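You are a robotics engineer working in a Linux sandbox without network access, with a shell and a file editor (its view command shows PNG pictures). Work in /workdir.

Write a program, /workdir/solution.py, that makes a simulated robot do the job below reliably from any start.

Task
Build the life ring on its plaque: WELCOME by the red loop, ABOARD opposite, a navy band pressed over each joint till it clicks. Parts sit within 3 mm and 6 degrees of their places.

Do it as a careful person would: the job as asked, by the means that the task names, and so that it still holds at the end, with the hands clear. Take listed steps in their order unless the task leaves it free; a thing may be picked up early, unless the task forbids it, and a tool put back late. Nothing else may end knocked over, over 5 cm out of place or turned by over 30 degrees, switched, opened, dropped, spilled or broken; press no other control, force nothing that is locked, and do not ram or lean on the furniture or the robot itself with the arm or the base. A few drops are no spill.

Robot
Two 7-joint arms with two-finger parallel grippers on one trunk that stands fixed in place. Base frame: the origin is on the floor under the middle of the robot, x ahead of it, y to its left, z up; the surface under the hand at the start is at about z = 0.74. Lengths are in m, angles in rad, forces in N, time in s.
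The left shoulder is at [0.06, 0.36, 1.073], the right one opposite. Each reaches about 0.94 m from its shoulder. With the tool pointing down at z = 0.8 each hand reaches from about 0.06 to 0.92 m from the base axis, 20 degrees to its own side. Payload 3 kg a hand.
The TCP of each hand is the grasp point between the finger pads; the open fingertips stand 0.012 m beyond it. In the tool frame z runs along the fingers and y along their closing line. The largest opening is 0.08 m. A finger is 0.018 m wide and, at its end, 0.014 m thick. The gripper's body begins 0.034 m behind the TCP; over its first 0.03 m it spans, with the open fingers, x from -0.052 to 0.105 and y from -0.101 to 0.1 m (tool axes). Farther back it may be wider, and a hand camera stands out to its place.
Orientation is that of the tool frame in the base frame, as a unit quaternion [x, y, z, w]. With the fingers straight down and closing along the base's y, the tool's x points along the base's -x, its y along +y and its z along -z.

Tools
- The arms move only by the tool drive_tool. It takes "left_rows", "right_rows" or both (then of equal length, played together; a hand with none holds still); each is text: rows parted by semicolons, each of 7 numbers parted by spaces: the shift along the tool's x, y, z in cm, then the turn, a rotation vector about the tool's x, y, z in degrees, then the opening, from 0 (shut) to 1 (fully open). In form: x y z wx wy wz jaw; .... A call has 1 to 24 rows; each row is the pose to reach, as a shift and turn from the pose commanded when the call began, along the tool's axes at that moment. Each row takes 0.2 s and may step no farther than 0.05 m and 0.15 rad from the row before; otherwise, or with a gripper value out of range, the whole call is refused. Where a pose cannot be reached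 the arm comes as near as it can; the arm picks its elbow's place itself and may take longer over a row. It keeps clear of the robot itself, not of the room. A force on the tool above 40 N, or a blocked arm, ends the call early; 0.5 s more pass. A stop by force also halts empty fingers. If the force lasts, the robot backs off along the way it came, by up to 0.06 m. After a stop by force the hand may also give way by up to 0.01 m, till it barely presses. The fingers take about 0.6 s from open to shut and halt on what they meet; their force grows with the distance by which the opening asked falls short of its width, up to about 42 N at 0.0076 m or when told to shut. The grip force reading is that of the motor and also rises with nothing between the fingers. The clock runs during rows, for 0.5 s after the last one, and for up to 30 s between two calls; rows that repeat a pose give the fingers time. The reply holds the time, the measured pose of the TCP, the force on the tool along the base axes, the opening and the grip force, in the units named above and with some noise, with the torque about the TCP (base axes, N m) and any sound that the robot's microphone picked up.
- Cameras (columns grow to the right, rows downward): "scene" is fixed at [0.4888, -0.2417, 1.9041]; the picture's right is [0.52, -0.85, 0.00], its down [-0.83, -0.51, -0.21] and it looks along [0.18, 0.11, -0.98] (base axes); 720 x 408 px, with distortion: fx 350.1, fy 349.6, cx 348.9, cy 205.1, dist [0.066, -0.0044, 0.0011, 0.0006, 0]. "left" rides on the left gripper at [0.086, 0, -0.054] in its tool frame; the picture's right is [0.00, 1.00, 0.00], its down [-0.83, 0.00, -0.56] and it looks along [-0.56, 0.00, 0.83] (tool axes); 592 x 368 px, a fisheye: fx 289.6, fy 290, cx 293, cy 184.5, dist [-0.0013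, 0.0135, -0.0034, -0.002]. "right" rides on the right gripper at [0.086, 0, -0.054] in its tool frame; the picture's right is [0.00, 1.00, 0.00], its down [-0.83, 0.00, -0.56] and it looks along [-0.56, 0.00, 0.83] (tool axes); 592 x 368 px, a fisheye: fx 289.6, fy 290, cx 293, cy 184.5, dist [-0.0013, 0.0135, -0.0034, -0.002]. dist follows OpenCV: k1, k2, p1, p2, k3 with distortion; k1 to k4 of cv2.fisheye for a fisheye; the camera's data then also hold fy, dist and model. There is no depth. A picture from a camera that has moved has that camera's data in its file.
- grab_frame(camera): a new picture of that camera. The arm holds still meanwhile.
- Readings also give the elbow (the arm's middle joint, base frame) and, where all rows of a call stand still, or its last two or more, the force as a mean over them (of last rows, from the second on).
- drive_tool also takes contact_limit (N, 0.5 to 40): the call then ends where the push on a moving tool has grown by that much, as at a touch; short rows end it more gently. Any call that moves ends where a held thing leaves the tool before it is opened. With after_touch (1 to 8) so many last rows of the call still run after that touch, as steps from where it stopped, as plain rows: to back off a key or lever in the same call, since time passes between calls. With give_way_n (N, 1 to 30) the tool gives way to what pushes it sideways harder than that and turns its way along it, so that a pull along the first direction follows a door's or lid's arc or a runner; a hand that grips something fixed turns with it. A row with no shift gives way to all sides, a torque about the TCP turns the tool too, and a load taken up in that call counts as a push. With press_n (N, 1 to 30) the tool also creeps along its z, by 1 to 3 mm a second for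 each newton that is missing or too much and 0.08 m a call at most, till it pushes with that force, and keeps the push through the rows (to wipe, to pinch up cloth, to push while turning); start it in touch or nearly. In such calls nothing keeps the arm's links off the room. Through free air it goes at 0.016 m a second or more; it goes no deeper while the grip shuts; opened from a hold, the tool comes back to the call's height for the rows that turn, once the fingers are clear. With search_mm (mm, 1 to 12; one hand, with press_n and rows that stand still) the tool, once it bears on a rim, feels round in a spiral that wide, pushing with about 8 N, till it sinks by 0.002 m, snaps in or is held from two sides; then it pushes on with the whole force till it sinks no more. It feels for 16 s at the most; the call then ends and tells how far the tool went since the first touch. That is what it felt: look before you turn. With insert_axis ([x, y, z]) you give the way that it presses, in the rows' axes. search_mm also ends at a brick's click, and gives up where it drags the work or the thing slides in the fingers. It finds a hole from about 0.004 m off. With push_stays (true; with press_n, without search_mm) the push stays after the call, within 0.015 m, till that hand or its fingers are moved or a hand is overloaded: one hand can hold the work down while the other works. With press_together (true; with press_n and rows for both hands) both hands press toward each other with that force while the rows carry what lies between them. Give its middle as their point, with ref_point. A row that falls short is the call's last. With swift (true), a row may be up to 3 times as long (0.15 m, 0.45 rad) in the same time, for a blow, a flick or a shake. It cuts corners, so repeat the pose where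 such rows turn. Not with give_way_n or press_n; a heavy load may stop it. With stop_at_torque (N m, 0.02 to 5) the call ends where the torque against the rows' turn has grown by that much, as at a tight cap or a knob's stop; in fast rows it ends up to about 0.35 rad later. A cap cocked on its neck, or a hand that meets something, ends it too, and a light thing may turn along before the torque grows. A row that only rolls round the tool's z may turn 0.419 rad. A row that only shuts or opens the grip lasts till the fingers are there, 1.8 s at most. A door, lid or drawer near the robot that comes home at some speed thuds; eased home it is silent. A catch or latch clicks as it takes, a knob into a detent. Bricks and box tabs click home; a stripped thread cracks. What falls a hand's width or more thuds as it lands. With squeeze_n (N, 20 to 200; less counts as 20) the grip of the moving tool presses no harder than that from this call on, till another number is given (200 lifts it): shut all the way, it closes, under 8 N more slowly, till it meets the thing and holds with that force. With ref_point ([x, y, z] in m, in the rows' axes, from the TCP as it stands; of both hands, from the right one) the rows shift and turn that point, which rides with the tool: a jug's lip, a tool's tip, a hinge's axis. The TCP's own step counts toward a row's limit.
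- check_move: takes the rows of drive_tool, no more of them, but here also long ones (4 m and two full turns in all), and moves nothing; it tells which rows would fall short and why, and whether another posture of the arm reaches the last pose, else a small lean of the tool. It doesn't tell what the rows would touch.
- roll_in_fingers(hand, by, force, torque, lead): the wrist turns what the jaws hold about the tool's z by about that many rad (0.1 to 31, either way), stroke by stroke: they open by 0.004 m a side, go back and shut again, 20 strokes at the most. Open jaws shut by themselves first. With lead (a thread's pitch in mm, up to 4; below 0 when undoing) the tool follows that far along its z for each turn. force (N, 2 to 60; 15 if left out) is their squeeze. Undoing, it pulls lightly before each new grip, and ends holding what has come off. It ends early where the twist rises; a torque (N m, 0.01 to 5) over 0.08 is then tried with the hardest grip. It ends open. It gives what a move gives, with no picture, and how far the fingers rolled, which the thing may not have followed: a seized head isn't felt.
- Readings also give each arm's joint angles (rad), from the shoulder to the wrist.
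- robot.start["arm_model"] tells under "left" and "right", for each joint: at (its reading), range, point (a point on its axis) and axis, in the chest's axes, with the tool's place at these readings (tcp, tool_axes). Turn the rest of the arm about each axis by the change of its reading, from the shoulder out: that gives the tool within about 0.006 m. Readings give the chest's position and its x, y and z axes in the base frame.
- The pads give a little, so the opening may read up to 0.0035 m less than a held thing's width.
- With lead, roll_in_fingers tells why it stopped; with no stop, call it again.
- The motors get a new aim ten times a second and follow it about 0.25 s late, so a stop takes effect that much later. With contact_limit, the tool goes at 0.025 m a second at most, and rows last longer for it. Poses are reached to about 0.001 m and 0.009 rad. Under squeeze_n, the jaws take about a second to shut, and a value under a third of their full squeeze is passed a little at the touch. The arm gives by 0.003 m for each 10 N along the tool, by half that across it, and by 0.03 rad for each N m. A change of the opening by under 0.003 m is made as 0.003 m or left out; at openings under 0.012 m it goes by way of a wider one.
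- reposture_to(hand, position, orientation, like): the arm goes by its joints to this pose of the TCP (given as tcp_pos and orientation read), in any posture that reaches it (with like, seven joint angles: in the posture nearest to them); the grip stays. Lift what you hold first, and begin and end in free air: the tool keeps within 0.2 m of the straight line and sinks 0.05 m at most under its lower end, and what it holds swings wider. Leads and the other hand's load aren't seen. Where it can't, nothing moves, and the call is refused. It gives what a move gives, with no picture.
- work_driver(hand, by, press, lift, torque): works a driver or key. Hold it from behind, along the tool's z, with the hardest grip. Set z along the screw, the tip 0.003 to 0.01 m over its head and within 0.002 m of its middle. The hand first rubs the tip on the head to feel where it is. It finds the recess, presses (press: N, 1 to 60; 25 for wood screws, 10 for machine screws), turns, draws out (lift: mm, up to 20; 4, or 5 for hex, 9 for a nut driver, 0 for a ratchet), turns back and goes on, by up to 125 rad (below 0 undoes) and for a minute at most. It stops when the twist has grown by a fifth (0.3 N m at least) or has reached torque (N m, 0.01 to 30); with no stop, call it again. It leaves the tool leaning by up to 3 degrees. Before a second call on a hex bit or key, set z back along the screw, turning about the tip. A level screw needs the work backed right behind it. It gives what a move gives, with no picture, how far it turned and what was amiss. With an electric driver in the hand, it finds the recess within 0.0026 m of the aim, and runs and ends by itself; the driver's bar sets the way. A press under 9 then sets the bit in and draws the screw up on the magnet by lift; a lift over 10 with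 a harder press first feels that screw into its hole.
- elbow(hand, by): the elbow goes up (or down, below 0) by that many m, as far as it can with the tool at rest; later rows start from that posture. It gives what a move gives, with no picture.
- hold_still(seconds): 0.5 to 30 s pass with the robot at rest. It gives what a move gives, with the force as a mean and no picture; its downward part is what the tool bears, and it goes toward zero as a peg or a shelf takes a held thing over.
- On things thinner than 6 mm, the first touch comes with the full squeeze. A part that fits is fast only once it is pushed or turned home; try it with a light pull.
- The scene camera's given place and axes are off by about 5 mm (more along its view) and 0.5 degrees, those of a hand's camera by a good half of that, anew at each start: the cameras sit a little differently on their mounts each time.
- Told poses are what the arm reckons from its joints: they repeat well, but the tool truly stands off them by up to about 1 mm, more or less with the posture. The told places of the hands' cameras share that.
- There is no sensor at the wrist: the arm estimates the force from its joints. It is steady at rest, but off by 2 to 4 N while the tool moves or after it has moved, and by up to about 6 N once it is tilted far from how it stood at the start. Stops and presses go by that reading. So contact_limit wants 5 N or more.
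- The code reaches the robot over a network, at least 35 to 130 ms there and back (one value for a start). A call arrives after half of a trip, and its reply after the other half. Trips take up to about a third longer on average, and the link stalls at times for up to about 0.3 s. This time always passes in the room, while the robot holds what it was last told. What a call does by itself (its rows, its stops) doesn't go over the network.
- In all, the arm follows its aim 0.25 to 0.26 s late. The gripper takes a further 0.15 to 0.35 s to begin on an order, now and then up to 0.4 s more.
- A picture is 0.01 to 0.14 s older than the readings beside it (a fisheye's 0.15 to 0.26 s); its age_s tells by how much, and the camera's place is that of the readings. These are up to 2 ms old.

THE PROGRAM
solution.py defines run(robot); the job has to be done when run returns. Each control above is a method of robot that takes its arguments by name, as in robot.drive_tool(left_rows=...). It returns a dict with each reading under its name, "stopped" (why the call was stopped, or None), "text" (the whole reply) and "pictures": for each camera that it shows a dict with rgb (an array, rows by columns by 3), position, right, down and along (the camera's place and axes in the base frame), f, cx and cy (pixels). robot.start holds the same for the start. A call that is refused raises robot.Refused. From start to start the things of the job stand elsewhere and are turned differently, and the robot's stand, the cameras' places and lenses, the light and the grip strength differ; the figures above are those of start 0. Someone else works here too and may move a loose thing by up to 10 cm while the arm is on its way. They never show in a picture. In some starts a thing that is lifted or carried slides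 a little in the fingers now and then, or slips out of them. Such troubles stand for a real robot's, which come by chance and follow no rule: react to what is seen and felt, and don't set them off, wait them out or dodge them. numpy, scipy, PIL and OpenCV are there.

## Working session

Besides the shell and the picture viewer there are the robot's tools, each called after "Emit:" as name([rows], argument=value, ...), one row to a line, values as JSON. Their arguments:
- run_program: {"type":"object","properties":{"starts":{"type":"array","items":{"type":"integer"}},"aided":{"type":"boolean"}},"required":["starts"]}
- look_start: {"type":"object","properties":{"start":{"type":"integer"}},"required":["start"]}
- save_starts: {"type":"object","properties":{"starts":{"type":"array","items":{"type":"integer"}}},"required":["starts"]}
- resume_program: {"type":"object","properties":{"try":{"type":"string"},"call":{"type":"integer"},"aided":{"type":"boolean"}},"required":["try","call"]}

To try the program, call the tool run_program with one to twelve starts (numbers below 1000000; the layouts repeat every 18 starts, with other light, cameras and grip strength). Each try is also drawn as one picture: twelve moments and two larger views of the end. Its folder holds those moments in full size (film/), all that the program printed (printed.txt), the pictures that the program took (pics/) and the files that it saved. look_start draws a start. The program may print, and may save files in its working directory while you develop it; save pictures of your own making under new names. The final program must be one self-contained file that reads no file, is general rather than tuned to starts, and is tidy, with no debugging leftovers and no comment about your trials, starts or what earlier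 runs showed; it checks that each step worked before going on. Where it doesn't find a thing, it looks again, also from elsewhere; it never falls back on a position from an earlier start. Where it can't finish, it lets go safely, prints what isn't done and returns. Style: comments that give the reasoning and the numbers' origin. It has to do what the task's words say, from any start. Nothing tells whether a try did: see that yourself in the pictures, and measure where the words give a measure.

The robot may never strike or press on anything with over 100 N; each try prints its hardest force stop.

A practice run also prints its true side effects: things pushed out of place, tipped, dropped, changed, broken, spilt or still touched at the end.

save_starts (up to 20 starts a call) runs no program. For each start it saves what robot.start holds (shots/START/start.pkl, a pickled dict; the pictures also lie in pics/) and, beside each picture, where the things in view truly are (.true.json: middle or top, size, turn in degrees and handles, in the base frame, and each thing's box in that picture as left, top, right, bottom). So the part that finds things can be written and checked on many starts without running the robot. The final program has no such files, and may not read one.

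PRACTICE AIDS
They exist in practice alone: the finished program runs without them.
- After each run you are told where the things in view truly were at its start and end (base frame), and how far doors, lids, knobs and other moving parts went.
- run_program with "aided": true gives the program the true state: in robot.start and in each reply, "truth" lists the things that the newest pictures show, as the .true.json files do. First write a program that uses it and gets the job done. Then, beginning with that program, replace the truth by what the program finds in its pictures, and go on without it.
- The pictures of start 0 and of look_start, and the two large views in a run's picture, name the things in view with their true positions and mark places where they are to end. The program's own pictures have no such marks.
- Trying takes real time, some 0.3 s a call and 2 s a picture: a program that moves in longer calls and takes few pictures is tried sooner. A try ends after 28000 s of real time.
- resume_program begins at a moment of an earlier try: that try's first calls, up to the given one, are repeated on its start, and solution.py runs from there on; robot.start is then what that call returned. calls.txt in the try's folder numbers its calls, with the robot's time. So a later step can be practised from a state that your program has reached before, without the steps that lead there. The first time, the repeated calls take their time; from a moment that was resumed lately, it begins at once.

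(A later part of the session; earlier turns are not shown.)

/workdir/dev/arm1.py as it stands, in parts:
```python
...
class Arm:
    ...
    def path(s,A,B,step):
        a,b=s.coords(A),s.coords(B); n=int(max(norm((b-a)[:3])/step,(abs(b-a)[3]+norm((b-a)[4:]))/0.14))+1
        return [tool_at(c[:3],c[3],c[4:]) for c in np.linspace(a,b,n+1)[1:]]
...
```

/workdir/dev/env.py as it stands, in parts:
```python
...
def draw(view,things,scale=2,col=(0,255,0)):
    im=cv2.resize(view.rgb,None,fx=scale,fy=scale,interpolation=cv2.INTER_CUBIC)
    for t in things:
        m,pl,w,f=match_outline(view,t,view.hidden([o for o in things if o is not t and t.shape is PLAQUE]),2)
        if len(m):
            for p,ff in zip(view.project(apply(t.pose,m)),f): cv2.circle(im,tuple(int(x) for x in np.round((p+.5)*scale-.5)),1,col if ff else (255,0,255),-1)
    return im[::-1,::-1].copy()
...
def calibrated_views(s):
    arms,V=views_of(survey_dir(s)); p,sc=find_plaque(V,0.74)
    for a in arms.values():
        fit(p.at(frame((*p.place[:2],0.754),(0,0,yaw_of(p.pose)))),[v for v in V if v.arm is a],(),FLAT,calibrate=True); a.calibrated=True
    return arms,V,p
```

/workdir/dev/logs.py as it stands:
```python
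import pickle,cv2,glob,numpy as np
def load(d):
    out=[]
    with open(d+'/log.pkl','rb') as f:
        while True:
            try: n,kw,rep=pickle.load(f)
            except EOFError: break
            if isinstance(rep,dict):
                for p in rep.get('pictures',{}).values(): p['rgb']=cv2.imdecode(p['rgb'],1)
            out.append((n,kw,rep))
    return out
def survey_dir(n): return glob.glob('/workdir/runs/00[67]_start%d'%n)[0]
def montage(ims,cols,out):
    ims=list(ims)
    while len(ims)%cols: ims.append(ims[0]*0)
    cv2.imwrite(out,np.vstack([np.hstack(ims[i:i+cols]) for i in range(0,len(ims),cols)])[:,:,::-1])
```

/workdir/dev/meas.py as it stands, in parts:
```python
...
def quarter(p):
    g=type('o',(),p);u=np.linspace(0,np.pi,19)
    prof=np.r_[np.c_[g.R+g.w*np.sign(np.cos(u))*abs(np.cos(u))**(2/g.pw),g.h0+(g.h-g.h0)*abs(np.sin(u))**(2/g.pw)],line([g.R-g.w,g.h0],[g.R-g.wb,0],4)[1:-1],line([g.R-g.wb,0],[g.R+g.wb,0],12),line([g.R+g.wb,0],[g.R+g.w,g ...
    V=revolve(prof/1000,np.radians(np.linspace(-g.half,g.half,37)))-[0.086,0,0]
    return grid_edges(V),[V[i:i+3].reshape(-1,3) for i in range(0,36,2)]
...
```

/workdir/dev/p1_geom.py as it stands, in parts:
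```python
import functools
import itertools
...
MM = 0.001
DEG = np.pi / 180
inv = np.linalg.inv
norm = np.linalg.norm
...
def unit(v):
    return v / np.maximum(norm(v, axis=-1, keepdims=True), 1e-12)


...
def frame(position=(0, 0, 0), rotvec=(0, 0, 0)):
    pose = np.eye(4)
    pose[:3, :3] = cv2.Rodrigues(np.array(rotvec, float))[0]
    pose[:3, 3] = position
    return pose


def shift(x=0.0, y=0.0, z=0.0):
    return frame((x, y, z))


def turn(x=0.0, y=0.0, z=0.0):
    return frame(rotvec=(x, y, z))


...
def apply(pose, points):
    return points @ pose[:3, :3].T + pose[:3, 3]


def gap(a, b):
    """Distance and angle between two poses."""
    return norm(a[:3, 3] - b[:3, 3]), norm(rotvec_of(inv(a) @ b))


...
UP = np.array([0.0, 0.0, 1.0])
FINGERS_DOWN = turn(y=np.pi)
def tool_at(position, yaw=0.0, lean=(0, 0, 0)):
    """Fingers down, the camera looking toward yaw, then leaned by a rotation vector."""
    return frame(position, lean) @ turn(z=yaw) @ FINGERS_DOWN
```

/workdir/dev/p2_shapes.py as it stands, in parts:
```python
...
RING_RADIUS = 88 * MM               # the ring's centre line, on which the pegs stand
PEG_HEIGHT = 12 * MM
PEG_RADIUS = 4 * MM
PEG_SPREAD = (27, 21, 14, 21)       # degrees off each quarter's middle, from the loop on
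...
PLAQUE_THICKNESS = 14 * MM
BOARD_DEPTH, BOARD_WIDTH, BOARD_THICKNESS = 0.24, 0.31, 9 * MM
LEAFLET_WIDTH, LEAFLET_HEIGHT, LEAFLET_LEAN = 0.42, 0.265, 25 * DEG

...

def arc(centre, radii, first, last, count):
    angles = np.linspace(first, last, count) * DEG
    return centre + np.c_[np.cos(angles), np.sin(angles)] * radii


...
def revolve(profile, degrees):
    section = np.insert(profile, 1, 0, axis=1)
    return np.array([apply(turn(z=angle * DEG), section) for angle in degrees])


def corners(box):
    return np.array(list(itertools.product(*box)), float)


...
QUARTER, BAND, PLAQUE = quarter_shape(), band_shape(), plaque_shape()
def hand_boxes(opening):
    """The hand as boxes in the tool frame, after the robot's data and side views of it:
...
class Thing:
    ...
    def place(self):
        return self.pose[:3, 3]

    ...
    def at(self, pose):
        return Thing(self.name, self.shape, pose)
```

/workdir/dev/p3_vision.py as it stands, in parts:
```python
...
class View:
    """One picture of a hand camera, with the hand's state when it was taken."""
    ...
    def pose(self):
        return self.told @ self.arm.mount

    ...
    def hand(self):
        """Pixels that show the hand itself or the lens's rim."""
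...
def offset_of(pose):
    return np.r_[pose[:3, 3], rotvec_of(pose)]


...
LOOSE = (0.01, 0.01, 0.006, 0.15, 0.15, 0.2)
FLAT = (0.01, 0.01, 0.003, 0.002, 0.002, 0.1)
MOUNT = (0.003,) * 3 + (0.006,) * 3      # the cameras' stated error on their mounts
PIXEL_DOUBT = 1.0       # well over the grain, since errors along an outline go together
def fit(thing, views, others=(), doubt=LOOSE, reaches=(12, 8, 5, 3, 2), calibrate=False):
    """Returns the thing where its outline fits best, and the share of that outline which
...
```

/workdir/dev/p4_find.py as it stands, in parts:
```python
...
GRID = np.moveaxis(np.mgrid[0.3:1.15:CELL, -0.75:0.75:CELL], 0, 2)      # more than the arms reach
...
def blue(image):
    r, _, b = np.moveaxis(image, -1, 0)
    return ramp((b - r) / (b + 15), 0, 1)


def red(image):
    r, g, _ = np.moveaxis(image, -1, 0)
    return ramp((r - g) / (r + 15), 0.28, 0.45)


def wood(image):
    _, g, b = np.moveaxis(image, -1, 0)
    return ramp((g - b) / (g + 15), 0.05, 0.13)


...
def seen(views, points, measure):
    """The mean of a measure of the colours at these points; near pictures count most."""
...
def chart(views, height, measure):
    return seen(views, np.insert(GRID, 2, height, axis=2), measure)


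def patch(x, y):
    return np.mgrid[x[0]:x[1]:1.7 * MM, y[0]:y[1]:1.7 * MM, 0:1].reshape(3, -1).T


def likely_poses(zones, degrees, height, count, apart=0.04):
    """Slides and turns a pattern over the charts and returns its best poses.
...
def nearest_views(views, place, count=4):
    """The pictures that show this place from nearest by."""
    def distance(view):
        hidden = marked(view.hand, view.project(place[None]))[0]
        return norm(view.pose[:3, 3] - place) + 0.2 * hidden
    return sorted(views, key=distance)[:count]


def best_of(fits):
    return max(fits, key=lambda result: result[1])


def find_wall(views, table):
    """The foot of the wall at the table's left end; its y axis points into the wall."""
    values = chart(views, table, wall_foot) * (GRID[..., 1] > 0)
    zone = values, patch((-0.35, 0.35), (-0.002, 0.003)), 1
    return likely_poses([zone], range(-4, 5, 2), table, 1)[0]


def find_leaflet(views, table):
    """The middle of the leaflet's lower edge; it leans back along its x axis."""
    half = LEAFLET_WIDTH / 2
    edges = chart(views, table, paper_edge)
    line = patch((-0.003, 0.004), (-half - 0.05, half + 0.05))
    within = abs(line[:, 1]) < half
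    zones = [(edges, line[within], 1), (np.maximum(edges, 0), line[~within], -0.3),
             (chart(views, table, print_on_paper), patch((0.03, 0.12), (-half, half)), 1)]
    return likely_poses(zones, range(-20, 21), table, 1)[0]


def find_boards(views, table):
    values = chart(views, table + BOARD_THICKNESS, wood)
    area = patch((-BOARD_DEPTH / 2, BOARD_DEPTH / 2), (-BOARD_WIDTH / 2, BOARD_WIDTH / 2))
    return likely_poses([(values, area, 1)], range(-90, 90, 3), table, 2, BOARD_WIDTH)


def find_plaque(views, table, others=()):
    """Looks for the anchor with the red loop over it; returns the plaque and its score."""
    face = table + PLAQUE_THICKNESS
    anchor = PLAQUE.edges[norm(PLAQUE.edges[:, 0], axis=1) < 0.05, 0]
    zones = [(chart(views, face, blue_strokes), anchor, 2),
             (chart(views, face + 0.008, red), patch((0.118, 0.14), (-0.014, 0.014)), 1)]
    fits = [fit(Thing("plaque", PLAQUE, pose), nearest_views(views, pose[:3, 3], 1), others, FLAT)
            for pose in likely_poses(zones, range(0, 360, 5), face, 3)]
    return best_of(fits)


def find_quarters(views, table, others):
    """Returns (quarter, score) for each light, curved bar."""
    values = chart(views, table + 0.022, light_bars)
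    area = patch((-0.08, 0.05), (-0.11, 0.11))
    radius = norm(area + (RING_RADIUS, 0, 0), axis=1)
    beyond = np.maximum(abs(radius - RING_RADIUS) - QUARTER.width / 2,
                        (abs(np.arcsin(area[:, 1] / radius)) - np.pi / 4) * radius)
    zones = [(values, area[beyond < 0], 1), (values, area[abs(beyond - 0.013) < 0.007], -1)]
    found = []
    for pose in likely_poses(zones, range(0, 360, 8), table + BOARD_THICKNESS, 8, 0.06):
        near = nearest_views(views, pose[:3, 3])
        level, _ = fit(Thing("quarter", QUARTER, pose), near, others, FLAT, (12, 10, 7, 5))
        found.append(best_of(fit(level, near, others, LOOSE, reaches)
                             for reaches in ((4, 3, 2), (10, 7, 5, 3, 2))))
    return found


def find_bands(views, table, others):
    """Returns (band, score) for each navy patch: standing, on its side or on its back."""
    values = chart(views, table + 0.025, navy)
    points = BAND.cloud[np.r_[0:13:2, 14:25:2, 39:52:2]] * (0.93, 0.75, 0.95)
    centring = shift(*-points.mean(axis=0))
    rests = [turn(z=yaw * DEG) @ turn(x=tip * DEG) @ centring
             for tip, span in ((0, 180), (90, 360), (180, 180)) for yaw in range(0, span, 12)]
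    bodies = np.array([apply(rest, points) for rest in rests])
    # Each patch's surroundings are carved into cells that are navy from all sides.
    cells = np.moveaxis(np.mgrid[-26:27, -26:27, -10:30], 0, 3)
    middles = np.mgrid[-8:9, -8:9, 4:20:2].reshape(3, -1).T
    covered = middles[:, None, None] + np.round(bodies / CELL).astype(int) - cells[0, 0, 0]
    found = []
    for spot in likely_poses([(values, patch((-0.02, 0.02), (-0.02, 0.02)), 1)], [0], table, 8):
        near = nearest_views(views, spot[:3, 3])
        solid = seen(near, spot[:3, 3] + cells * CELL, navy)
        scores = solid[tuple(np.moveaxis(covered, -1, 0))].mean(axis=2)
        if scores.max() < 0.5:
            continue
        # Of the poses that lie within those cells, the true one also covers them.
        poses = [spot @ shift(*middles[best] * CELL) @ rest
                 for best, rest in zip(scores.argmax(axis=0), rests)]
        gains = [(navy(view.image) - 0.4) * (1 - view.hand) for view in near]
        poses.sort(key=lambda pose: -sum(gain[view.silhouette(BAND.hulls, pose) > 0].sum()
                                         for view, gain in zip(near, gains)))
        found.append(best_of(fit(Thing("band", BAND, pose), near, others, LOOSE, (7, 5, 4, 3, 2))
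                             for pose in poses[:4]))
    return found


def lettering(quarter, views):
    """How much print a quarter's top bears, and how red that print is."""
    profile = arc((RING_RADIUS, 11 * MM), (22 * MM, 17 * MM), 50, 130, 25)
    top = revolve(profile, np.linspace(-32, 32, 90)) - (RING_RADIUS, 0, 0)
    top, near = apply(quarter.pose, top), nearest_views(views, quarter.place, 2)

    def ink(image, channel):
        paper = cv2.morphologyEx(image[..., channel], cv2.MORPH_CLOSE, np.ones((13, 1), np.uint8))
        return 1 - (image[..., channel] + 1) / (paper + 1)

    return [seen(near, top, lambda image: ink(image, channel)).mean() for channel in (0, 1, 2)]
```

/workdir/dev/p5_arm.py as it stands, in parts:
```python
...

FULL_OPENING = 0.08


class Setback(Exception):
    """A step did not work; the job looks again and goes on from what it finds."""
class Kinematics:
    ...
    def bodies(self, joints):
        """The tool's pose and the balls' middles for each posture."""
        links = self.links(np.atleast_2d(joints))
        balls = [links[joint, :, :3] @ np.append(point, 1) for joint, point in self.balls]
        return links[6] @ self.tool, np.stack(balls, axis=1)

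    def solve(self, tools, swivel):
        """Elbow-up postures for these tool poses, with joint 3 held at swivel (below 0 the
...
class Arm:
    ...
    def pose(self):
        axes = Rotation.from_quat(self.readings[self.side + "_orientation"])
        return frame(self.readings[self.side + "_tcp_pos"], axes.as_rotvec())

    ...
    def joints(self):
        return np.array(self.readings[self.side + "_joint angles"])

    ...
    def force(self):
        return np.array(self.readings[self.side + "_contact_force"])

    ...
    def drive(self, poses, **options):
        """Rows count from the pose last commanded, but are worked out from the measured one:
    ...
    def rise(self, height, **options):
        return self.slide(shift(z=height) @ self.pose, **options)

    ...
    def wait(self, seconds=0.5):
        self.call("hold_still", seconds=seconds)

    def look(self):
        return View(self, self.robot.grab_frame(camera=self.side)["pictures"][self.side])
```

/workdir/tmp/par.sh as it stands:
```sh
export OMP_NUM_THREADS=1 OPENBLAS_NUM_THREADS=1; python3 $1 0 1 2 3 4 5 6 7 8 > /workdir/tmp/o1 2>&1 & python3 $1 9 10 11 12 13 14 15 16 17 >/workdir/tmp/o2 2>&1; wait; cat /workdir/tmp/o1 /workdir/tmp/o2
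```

```bash
cd /workdir && cat > tmp/t6.py <<'EOF'
exec(open('/workdir/dev/env.py').read())
import os
print(sorted(os.path.basename(f) for f in glob.glob('runs/00[45]_start0/p*.pkl')))
rd=dict(load(survey_dir(0))[0][2]); ims=[]
for f in sorted(glob.glob('runs/00[45]_start0/p*.pkl')):
    if not any(k in f for k in ('held','over','low')) or 'hover' in f: continue
    r=pickle.load(open(f,'rb')); side=list(r['pictures'])[0]; rd.update(r); a=Arm(NoRobot,side,rd); a.calibrated=True
    v=View(a,r['pictures'][side]); v.rgb=r['pictures'][side]['rgb']
    sh=QUARTER if a.width<0.048 else BAND
    th,sc=best_of(fit(Thing('q',sh,a.pose@shift(z=0.019)@FINGERS_DOWN@turn(z=k*np.pi/2)),[v],(),LOOSE,(20,12,8,5,3,2)) for k in (-1,1))
    print(f,sc,np.round(offset_of(inv(a.pose@shift(z=0.019)@FINGERS_DOWN)@th.pose)*[1000,1000,1000,57.3,57.3,57.3],1))
    v.rgb=(v.rgb*(1-.3*v.hand[...,None]*np.array([0,1,1]))).astype(np.uint8)
    ims.append(draw(v,[th],1))
montage(ims[:9],3,'tmp/a.png')
EOF
python3 tmp/t6.py
```

```text
['p001_right_b.pkl', 'p001_right_held.pkl', 'p002_right_held.pkl', 'p002_right_over.pkl', 'p003_right_low.pkl', 'p003_right_over.pkl', 'p004_right_in.pkl', 'p004_right_low.pkl', 'p005_right_done.pkl', 'p005_right_in.pkl', 'p006_left_ab.pkl', 'p006_right_done.pkl', 'p007_left_held.pkl', 'p007_right_park.pkl', 'p008_left_wall.pkl', 'p008_left_x.pkl', 'p009_left_held.pkl', 'p009_left_wall.pkl', 'p010_left_over.pkl', 'p011_left_low.pkl', 'p012_left_in.pkl', 'p013_left_done.pkl', 'p014_right_held.pkl', 'p015_right_over.pkl', 'p016_right_low.pkl', 'p017_right_in.pkl', 'p018_right_done.pkl', 'p019_right_shut.pkl']
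runs/004_start0/p001_right_held.pkl 0.9645536254237074 [ 0.  -2.4 -1.5  0.4  0.3 90.4]
runs/004_start0/p002_right_over.pkl 0.9825675260523904 [-0.7 -2.4 -1.8 -0.1  0.4 90.3]
runs/004_start0/p003_right_low.pkl 1.0 [-0.7 -2.4 -1.7  0.2  0.3 90.3]
runs/004_start0/p007_left_held.pkl 0.22446843503764158 [-1.3 -3.7  6.8 13.9 -4.9 79.7]
runs/004_start0/p009_left_held.pkl 0.837594376646955 [  2.7   0.3  -0.3  -0.6  -0.  -90.6]
runs/004_start0/p010_left_over.pkl 0.9787354697742294 [  2.4   0.4  -0.3  -2.1  -1.  -90.5]
runs/004_start0/p011_left_low.pkl 0.9563737713700948 [  2.6   0.2  -0.6  -1.2  -0.2 -90.5]
runs/004_start0/p014_right_held.pkl 0.22582557675099518 [ -0.3   2.1 -11.7  -9.3  -5.9  91.9]
runs/004_start0/p015_right_over.pkl 0.2805179250949133 [ 3.2  2.  -7.7 -1.2 -0.2 92. ]
runs/004_start0/p016_right_low.pkl 0.3812471267290602 [ -3.7  -1.5  -1.   -3.1  -0.1 -89.4]
runs/005_start0/p002_right_held.pkl 0.9574468085106383 [ -0.1  -2.7  -1.5  -0.5   0.4 -90.5]
runs/005_start0/p003_right_over.pkl 1.0 [ -0.6  -2.   -1.3  -0.5   0.4 -90.5]
runs/005_start0/p004_right_low.pkl 1.0 [ -0.5  -2.2  -1.8  -0.4   0.3 -90.5]
```

View /workdir/tmp/a.png

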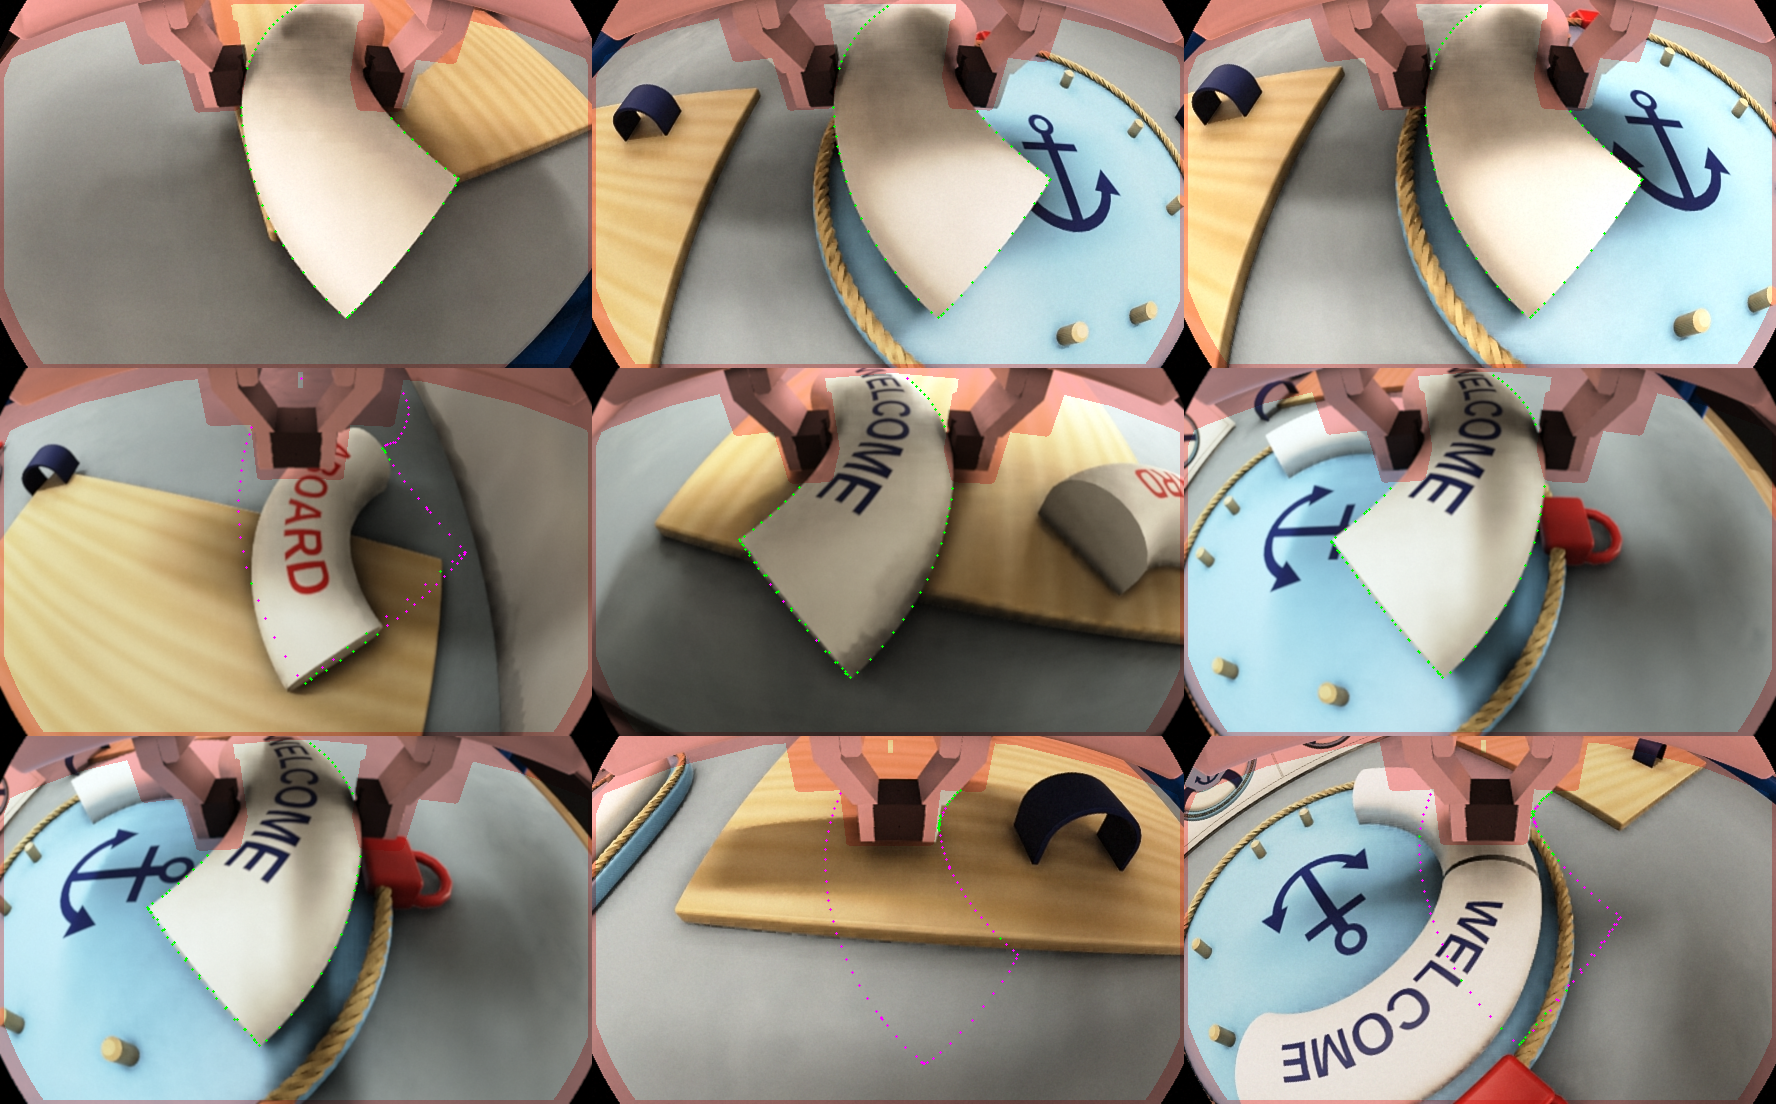

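```bash
cd /workdir && python3 - <<'EOF'
s=open('dev/p4_find.py').read()
s=s.replace('''def find_leaflet(''','''def find_table_edges(views, table):
    """x of the front edge, with the wooden floor beyond it; y of the right, by the blue cloth."""
    grey = chart(views, table, lambda image: (1 - wood(image)) * (blue(image) < 0.4))
    front = np.argmax(np.median(grey, axis=1) > 0.5)
    right = np.argmax(np.percentile(grey, 70, axis=0) > 0.5)
    return GRID[front, right]


def find_leaflet(''')
s=s.replace('''def find_quarters(views, table, others):
    """Returns (quarter, score) for each light, curved bar."""
    values = chart(views, table + 0.022, light_bars)
    area = patch((-0.08, 0.05), (-0.11, 0.11))
    radius = norm(area + (RING_RADIUS, 0, 0), axis=1)
    beyond = np.maximum(abs(radius - RING_RADIUS) - QUARTER.width / 2,
                        (abs(np.arcsin(area[:, 1] / radius)) - np.pi / 4) * radius)
    zones = [(values, area[beyond < 0], 1), (values, area[abs(beyond - 0.013) < 0.007], -1)]
''','''def find_quarters(views, table, area, others):
    """Returns (quarter, score) for each light, curved bar in that area of the chart."""
    values = chart(views, table + 0.022, light_bars) * area
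    points = patch((-0.08, 0.05), (-0.11, 0.11))
    radius = norm(points + (RING_RADIUS, 0, 0), axis=1)
    beyond = np.maximum(abs(radius - RING_RADIUS) - QUARTER.width / 2,
                        (abs(np.arcsin(points[:, 1] / radius)) - np.pi / 4) * radius)
    zones = [(values, points[beyond < 0], 1), (values, points[abs(beyond - 0.013) < 0.007], -1)]
''')
s=s.replace("def find_bands(views, table, others):","def find_bands(views, table, area, others):").replace("values = chart(views, table + 0.025, navy)","values = chart(views, table + 0.022, navy) * area")
old=s[s.index("def lettering"):]
s=s.replace(old,'''def read_quarter(quarter, views):
    """Names a quarter by the print on its top: WELCOME is navy, ABOARD red."""
    profile = arc((RING_RADIUS, 11 * MM), (22 * MM, 17 * MM), 60, 120, 20)
    top = apply(quarter.pose, revolve(profile, np.linspace(-30, 30, 90)) - (RING_RADIUS, 0, 0))

    def ink(image, channel):
        paper = cv2.morphologyEx(image[..., channel], cv2.MORPH_CLOSE, np.ones((13, 1), np.uint8))
        return np.maximum(0.98 - (image[..., channel] + 1) / (paper + 1), 0)

    near = nearest_views(views, quarter.place, 2)
    in_red, in_green = (seen(near, top, functools.partial(ink, channel=k)).mean() for k in (0, 1))
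    if in_green < 0.004:      # letters take away 1 % of the light even when blurred by distance
        return "plain quarter"
    return "ABOARD quarter" if in_green > 1.6 * in_red else "WELCOME quarter"


''')
open('dev/p4_find.py','w').write(s)
EOF
cat > dev/p6_plan.py <<'EOF'
# --------------------------------------------------------------------------------------
# Planning
# --------------------------------------------------------------------------------------

Slot = collections.namedtuple("Slot", "name shape degrees")
Grasp = collections.namedtuple("Grasp", "cost pose shut opening true")

# The order is the leaflet's; the angles count from the red loop.
SLOTS = [Slot("WELCOME quarter", QUARTER, 0), Slot("ABOARD quarter", QUARTER, 180),
         *(Slot("plain quarter", QUARTER, degrees) for degrees in (90, 270)),
         *(Slot("band", BAND, degrees) for degrees in (45, 135, 225, 315))]

PINCH_DEPTH = 9 * MM        # the pads pinch 3 mm short of their ends, 12 mm past the TCP
PINCH_HEIGHT = 10 * MM      # the parts' sides are upright for their lowest 11 mm only
HOVER = 0.07                # from this far back the camera has the part in mid picture
CARRY = 0.045               # a part's foot over the plaque's face: 13 mm over a seated band
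MARGIN = 2.5 * MM           # what the hand keeps from things; they are measured to 1 mm


def along_ring(degrees):
    return turn(z=degrees * DEG) @ shift(RING_RADIUS)


def make_grasp(base, width, pitch=0, roll=0, offset=0, cost=0.0):
    """pose: the open hand in the thing's frame; shut: the same once the jaws have centred
    the thing; true: good for fitting. A pitch over 0 raises the camera, so it costs less."""
    pitched = base @ turn(y=pitch * DEG)
    cost += max(pitch / 15, -pitch / 9) + abs(roll) / 5 + abs(offset) / 5
    return Grasp(cost, pitched @ turn(x=roll * DEG) @ shift(0, offset * MM, -PINCH_DEPTH),
                 pitched @ shift(z=-PINCH_DEPTH),
                 min(width + (20 + 2 * abs(offset)) * MM, FULL_OPENING), cost < 2)


def crosswise(height):
    return [tool_at((0, 0, height), yaw * DEG) for yaw in (-90, 90)]


@functools.cache
def grasps_of(shape):
    """Ways to take a part, best first. The odd ones serve far away, by the wall (an offset
    lets the shutting jaw draw the part off it) and for a band that has tipped over."""
    if shape is QUARTER:
        options = itertools.product(crosswise(PINCH_HEIGHT), (0, -8, 8, -20, 20, -33, 33),
                                    range(-24, 49, 12), (0, -12, 12), (0, -13, 13))
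        grasps = [make_grasp(shift(-RING_RADIUS) @ along_ring(angle) @ base, shape.width,
                             *rest, cost=abs(angle) / 10) for base, angle, *rest in options]
    else:
        options = itertools.product(crosswise(PINCH_HEIGHT), range(-170, 181, 10), (0, -12, 12))
        grasps = [make_grasp(base, shape.width, pitch, roll) for base, pitch, roll in options]
        grasps += [make_grasp(tool_at((0, 0, 25 * MM), yaw), 26 * MM, pitch, cost=2)
                   for yaw in (0, np.pi) for pitch in range(-20, 41, 10)]      # by its crown
    return sorted(grasps, key=lambda grasp: grasp.cost)


def hand_corners(opening):
    return np.concatenate([corners(box) for box in hand_boxes(opening)])


def ways_down(shape, hand, may_lie):
    """How a part can be set on level ground with the hand in this pose to it: pairs of its
    pose when let go and at rest. A band rights itself from up to 34 degrees; 15 are used."""
    tips, slants = (0,), (0,)
    if shape is BAND:
        tips, slants = (0, -90, 90) if may_lie else (0,), (0, -8, 8, -15, 15)
    ways = []
    for tip in tips:
        for slant in slants:
            poses = [turn(x=angle * DEG) for angle in (tip + slant, tip)]
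            poses = [shift(z=-apply(pose, shape.cloud)[:, 2].min()) @ pose for pose in poses]
            if apply(poses[0] @ hand, hand_corners(FULL_OPENING)[16:])[:, 2].min() > 6 * MM:
                ways.append(poses)
                break
    return ways


class Room:
    """What is known to stand where, and which moves keep clear of it."""

    def __init__(self, arms):
        self.arms = arms
        self.table = 0.74       # as stated; measured once the plaque has been found
        self.wall, self.leaflet, self.near_corner = shift(y=9), shift(x=9), None      # not yet seen
        self.boards, self.plaque, self.loose, self.filled = [], None, [], []

    @property
    def open_slots(self):
        return [slot for slot in SLOTS if slot not in self.filled]

    @property
    def seated(self):
        return [Thing(slot.name, slot.shape, self.seats(slot)[0]) for slot in self.filled]

    def seats(self, slot, plaque=None):
        """Where a part has to end; a band fits either way round."""
        seat = (self.plaque.pose if plaque is None else plaque) @ along_ring(slot.degrees)
        return [seat, seat @ turn(z=np.pi)] if slot.shape is BAND else [seat]

    def parts(self, but=None):
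        return [part for part in self.loose + self.seated if part is not but]

    def on_table(self, points, margin):
        """Whether points lie that far within the table's edges and not behind the leaflet."""
        points = np.insert(points[..., :2], 2, self.table, axis=-1)
        by_leaflet = apply(inv(self.leaflet), points)
        return (np.all(points[..., :2] > self.near_corner + margin, axis=-1)
                & (apply(inv(self.wall), points)[..., 1] < -margin)
                & ((by_leaflet[..., 0] < 0.01) | (abs(by_leaflet[..., 1]) > LEAFLET_WIDTH / 2)))

    def cloud(self, but=None, plaque=True):
        """Points on all that stands on the table. The leaflet and the boards are found
        to about 0.01 m only, and are made that much larger."""
        half = LEAFLET_WIDTH / 2 + 0.01
        sheet = np.mgrid[0:1, -half:half:56j, 0:LEAFLET_HEIGHT:38j].reshape(3, -1).T
        x, y = BOARD_DEPTH / 2 + 0.005, BOARD_WIDTH / 2 + 0.005
        board = np.mgrid[-x:x:30j, -y:y:38j, 0:1].reshape(3, -1).T + UP * BOARD_THICKNESS
        things = [part for part in self.loose if part is not but]
        if plaque and self.plaque:
            things += [self.plaque, *self.seated]
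        return np.concatenate([apply(self.leaflet @ shift(-0.01) @ turn(y=LEAFLET_LEAN), sheet),
                               *(apply(pose, board) for pose in self.boards),
                               *(thing.cloud for thing in things)])

    def clearance(self, tools, opening, cloud, load=None):
        """The least gap between the hand (with its load) and the room, at each of these poses."""
        boxes, points, gaps = hand_boxes(opening), hand_corners(opening), []
        if load:
            points = np.r_[points, load.cloud]
        for tool in tools:
            outline = apply(tool, points)
            least = min(outline[:, 2].min() - self.table, -apply(inv(self.wall), outline)[:, 1].max())
            near = np.all((cloud > outline.min(axis=0) - 0.03) & (cloud < outline.max(axis=0) + 0.03), 1)
            if near.any():
                local = apply(inv(tool), cloud[near])
                outside = np.maximum(boxes[..., 0] - local[:, None], local[:, None] - boxes[..., 1])
                least = min(least, norm(np.maximum(outside, 0), axis=2).min())
                if load:
                    least = min(least, cKDTree(load.cloud).query(local)[0].min())
            gaps.append(least)
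        return np.array(gaps)

    def links_clear(self, arm, joints, slack=0.0):
        """Whether the arm's links keep off the wall, the leaflet and the other arm."""
        tools, balls = arm.model.bodies(joints)
        clear = apply(inv(self.wall), balls)[..., 1] < -0.065 + slack
        sheet = apply(inv(self.leaflet @ turn(y=LEAFLET_LEAN) @ shift(z=LEAFLET_HEIGHT / 2)), balls)
        outside = np.maximum(abs(sheet) - (0, LEAFLET_WIDTH / 2, LEAFLET_HEIGHT / 2), 0)
        clear &= norm(outside, axis=2) > 0.08 - slack
        other, = (other for other in self.arms if other is not arm)
        theirs = np.r_[other.model.bodies(other.joints)[1][0], other.pose[None, :3, 3]]
        mine = np.concatenate([balls, tools[:, None, :3, 3]], axis=1)
        return clear.all(axis=1) & (cKDTree(theirs).query(mine)[0].min(axis=1) > 0.16 - slack)

    def postures(self, arm, groups):
        """For each group of poses that are to be driven between: the joints at its first pose,
        with the elbow leaning so that all of them are in reach (NaN if they are not)."""
        groups = np.array(groups)
        result = np.full((len(groups), 7), np.nan)
        for swivel in (-0.1, -0.35, -0.6, 0.15):
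            wanting = np.flatnonzero(np.isnan(result[:, 0]))
            if len(wanting):
                joints, good = arm.model.solve(groups[wanting].reshape(-1, 4, 4), swivel)
                good = (good & self.links_clear(arm, joints)).reshape(len(wanting), -1).all(axis=1)
                result[wanting[good]] = joints[::groups.shape[1]][good]
        return result

    def route(self, arm, goal, joints):
        """Stops (pose, joints) between which the arm can swing by its joints to the goal.
        Detours draw both ends toward a free place in front of the shoulder."""
        hub = np.array([0.55, 0.2 * arm.model.outward, self.table + 0.15])
        cloud = self.cloud()

        def drawn_in(pose, share):
            return shift(*np.maximum(hub - pose[:3, 3], (-1, -1, 0)) * share) @ pose

        def free(first, last):
            count = int(abs(last - first).max() / 0.05) + 4
            way = np.linspace(first, last, count)
            gaps = self.clearance(arm.model.bodies(way)[0], arm.width, cloud, arm.load)
            # 12 mm on the way, for the model's error, or as much as the ends allow.
            needed = min(12 * MM, gaps[0] - 3 * MM, gaps[-1] - 3 * MM)
            return gaps.min() > needed and self.links_clear(arm, way[2:], slack=0.015).all()

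        for shares in sorted(itertools.product((0, 0.25, 0.55, 1), repeat=2), key=sum):
            poses = [drawn_in(pose, share) for pose, share in zip((arm.pose, goal), shares) if share]
            stops = [(pose, self.postures(arm, [[pose]])[0]) for pose in poses] + [(goal, joints)]
            way = [arm.joints] + [posture for _, posture in stops]
            if np.isfinite(way).all() and all(map(free, way, way[1:])):
                return stops
        raise Setback(f"the {arm.side} arm has no free way")

    def workable(self, arm, pose, grasps, cloud):
        """Yields the grasps, in their order, with which the arm can take a thing in that
        pose, each with the joints for hovering over it."""
        grasps = [grasp for grasp in grasps if (pose @ grasp.pose)[2, 2] < -np.cos(55 * DEG)]
        if not grasps:
            return
        tools = pose @ np.array([grasp.pose for grasp in grasps])
        groups = np.stack([tools @ shift(z=-HOVER), tools @ shift(z=-0.03), tools,
                           shift(z=CARRY) @ tools], axis=1)
        for grasp, group, joints in zip(grasps, groups, self.postures(arm, groups)):
            if np.isfinite(joints[0]) and all(self.clearance([tool], grasp.opening, cloud) > MARGIN
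                                              for tool in group[[2, 1, 0, 3]]):
                yield grasp, joints

    def seat_for(self, arm, slots, grasp, but=None):
        """The nearest of these slots that the arm can fill with this grasp:
        (slot, number of its seat, joints), or None."""
        cloud = self.cloud(but, plaque=False)
        for slot in sorted(slots, key=lambda s: norm(self.seats(s)[0][:3, 3] - arm.model.shoulder)):
            options = [(slot, number, joints) for number, seat in enumerate(self.seats(slot))
                       for _, joints in self.workable(arm, seat, [grasp], cloud)]
            if options:
                return min(options, key=lambda option: abs(option[2][6] - arm.model.limits[6].mean()))
        return None

    def direct_grasp(self, arm, part, slots):
        """The best grasp that serves both for taking the part and for fitting it, or None."""
        grasps = [grasp for grasp in grasps_of(part.shape) if grasp.true]
        return next((grasp for grasp, _ in self.workable(arm, part.pose, grasps, self.cloud())
                     if self.seat_for(arm, slots, grasp, part)), None)

    def fetching_grasp(self, arm, part):
        """The best grasp for taking the part and setting it down better, or None."""
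        grasps = self.workable(arm, part.pose, grasps_of(part.shape), self.cloud())
        return next((grasp for grasp, _ in grasps
                     if ways_down(part.shape, grasp.shut, part.pose[2, 2] < -0.5)), None)

    def resting_place(self, arm, slots):
        """Where to set the held part down so that it can be taken anew for fitting:
        (the hand's pose, joints above that, the part as it will rest)."""
        load, hand, cloud = arm.load, inv(arm.load.pose), self.cloud()
        around, side = cKDTree(cloud[:, :2]), arm.model.outward
        spots = [frame((x, y * side, self.table), (0, 0, yaw * DEG)) for x in (0.55, 0.5, 0.46, 0.42)
                 for y in (0.26, 0.33, 0.18, 0.1) for yaw in range(0, 360, 30)]
        makeshift = None
        for let_go, at_rest in ways_down(load.shape, hand, may_lie=True):
            clouds = [apply(spot @ at_rest, load.shape.cloud) for spot in spots]
            free = [spot for spot, points in zip(spots, clouds) if self.on_table(points, 0.04).all()
                    and around.query(points[:, :2])[0].min() > 0.035]      # room for a finger
            free.sort(key=lambda spot: np.dot((8, 1), gap(spot @ let_go @ hand, arm.pose)))
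            for spot in free:
                tool, part = spot @ let_go @ hand, load.at(spot @ at_rest)
                group = [shift(z=CARRY) @ tool, tool @ shift(z=-HOVER), shift(z=0.01) @ tool]
                joints = self.postures(arm, [group])[0]
                if np.isfinite(joints[0]) and self.clearance(group, FULL_OPENING, cloud).min() > MARGIN:
                    if not slots or at_rest[2, 2] < 0.5 or self.direct_grasp(arm, part, slots):
                        return tool, joints, part
                    makeshift = makeshift or (tool, joints, part)
        if not makeshift:
            raise Setback(f"there is no place to set the {load.name} down")
        return makeshift

    def plaque_can_slide(self, step):
        """Whether the plaque can slide by that much without coming nearer than 6 mm to anything."""
        around = cKDTree(self.cloud(plaque=False)[:, :2])
        points = self.plaque.cloud[norm(PLAQUE.cloud[:, :2], axis=1) > 0.12, :2]
        gaps = [around.query(points + share * step)[0].min() for share in np.linspace(0, 1, 8)]
        return min(gaps) >= min(6 * MM, gaps[0] - MM) and self.on_table(points + step, 0).all()

    def plaque_step(self):
        """The shortest slide of the plaque after which either hand can fill each open slot
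        from straight above, with its elbow well bent (it feels forces poorly when stretched)."""
        steps = sorted(np.mgrid[-0.2:0.05:0.02, -0.12:0.13:0.02].reshape(2, -1).T, key=norm)
        cloud, most, best = self.cloud(plaque=False), -1, steps[0]
        for step in filter(self.plaque_can_slide, steps):
            served = 0
            for arm, slot in itertools.product(self.arms, self.open_slots):
                seat = self.seats(slot, shift(*step) @ self.plaque.pose)[0]
                if norm((seat[:3, 3] - arm.model.shoulder)[:2]) < EASY_REACH:
                    grasps = grasps_of(slot.shape)[:2]
                    tools = [seat @ grasp.pose for grasp in grasps]
                    served += self.clearance(tools, grasps[0].opening, cloud).max() > 2 * MARGIN
            if served > most:
                most, best = served, step
            if served == 2 * len(self.open_slots):
                break
        return best

    def plaque_hold(self, step):
        """An arm and a grasp for sliding the plaque: on a seated quarter or across two free pegs."""
        covered = [slot.degrees for slot in self.filled if slot.shape is QUARTER]
        holds = [(along_ring(degrees) @ base, QUARTER.width)
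                 for degrees in covered if degrees for base in crosswise(PINCH_HEIGHT + 2 * MM)]
        for degrees, spread in zip(range(0, 360, 90), np.array(PEG_SPREAD) * DEG):
            width = 2 * (RING_RADIUS * np.sin(spread) + PEG_RADIUS)
            if degrees not in covered and width < FULL_OPENING - 3 * MARGIN:
                middle = (RING_RADIUS * np.cos(spread), 0, 7.5 * MM)
                holds += [(turn(z=degrees * DEG) @ tool_at(middle, yaw), width) for yaw in (0, np.pi)]
        grasps = [make_grasp(base, width, pitch) for pitch in (0, 10) for base, width in holds]
        start, options = self.plaque.pose, []
        for arm in self.arms:
            usable = [grasp for grasp, _ in self.workable(arm, start, grasps, self.cloud())]
            for grasp, _ in self.workable(arm, shift(*step) @ start, usable, self.cloud(plaque=False)):
                reach = max(norm((start @ grasp.pose)[:2, 3] + s * step - arm.model.shoulder[:2])
                            for s in (0, 1))
                options.append((grasp.cost + 10 * reach, arm, grasp))
        if not options:
            raise Setback("the plaque offers no hold within reach")
        return min(options, key=lambda option: option[0])[1:]


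EOF
cat > dev/p7_job.py <<'EOF'
# --------------------------------------------------------------------------------------
# The job
# --------------------------------------------------------------------------------------

TOUCH = 7           # N; the force estimate wanders by up to 4 N in motion
CLICK_FORCE = 30    # N; push fits want up to 24 N, and the estimate may be 6 N off
FOUND = 0.6         # share of an outline on edges; true fits give 0.7 to 1, false ones up to 0.55
TOLERANCE = 3 * MM, 6 * DEG


class Job:
    def __init__(self, robot):
        readings = dict(robot.start)
        self.arms = [Arm(robot, side, readings) for side in ("left", "right")]
        self.room = Room(self.arms)
        self.drawn = np.zeros(2)        # how far the robot has slid the plaque
        self.surveys = 0

    # ---- moving ----

    def travel(self, arm, goal, joints=None):
        if joints is None:
            joints = self.room.postures(arm, [[goal]])[0]
        for pose, posture in self.room.route(arm, goal, joints):
            if not arm.swing_to(pose, posture):
                raise Setback(f"the {arm.side} arm was stopped on its way")

    def park(self, arm):
        """Back and high, out of the other arm's way; from there the camera sees its half."""
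        goal = tool_at((0.42, 0.33 * arm.model.outward, 1.03))
        if gap(arm.pose, goal)[0] > 0.01:
            self.travel(arm, goal)

    def make_way_for(self, arm):
        for other in self.arms:
            if other is not arm:
                self.park(other)

    @staticmethod
    def feel_to(arm, goal):
        """Slides until something is touched; tells whether the goal was reached. A first
        stop can come from the force estimate alone, so it is tried once more from there."""
        for _ in range(2):
            if arm.slide(goal, contact_limit=TOUCH) or gap(arm.pose, goal)[0] < 1.5 * MM:
                return True
        return False

    # ---- looking ----

    def look_at(self, arm, place, yaw=0.0, pitch=0.0, distance=0.11):
        """A picture with that place in its middle, from as near that as the arm can come."""
        self.make_way_for(arm)
        away = unit((place - arm.model.shoulder) * (1, 1, 0))
        aim = tool_at(place, np.arctan2(away[1], away[0]) + yaw * arm.model.outward)
        poses = [shift(*back * (0.4 * UP - away)) @ aim @ turn(y=pitch) @ shift(z=-distance)
                 for back in np.arange(0, 0.25, 0.03)]
        gaps = self.room.clearance(poses, arm.width, self.room.cloud())
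        for pose, joints, room in zip(poses, self.room.postures(arm, [[p] for p in poses]), gaps):
            if np.isfinite(joints[0]) and room > 0.025:
                self.travel(arm, pose, joints)
                arm.wait()
                return [arm.look()]
        return []

    def overlook(self):
        """Pictures of the whole table from the height at which the hands start. Each survey
        stands and turns a little differently, so that a finger never hides the same spot."""
        back, twist = 0.04 * (self.surveys % 3), 0.25 * (0, 1, -1, 2)[self.surveys % 4]
        self.surveys += 1
        views = []
        for arm in sorted(self.arms, key=lambda arm: -arm.pose[0, 3]):
            self.make_way_for(arm)
            side = arm.model.outward
            for x, y, yaw in ((0.60, 0.10, -0.3), (0.70, 0.24, 0.9), (0.70, 0.34, -0.4)):
                self.travel(arm, tool_at((x - back, y * side, 1.0), (yaw + twist) * side))
                arm.wait()
                views.append(arm.look())
            self.park(arm)
            arm.wait()
            views.append(arm.look())
        return views

    def calibrate(self, arm):
        """Corrects the camera's mount: the plaque has to be in one place from all sides.
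        Turns about the tool show the error across it, pitches the error along it."""
        plaque = self.room.plaque
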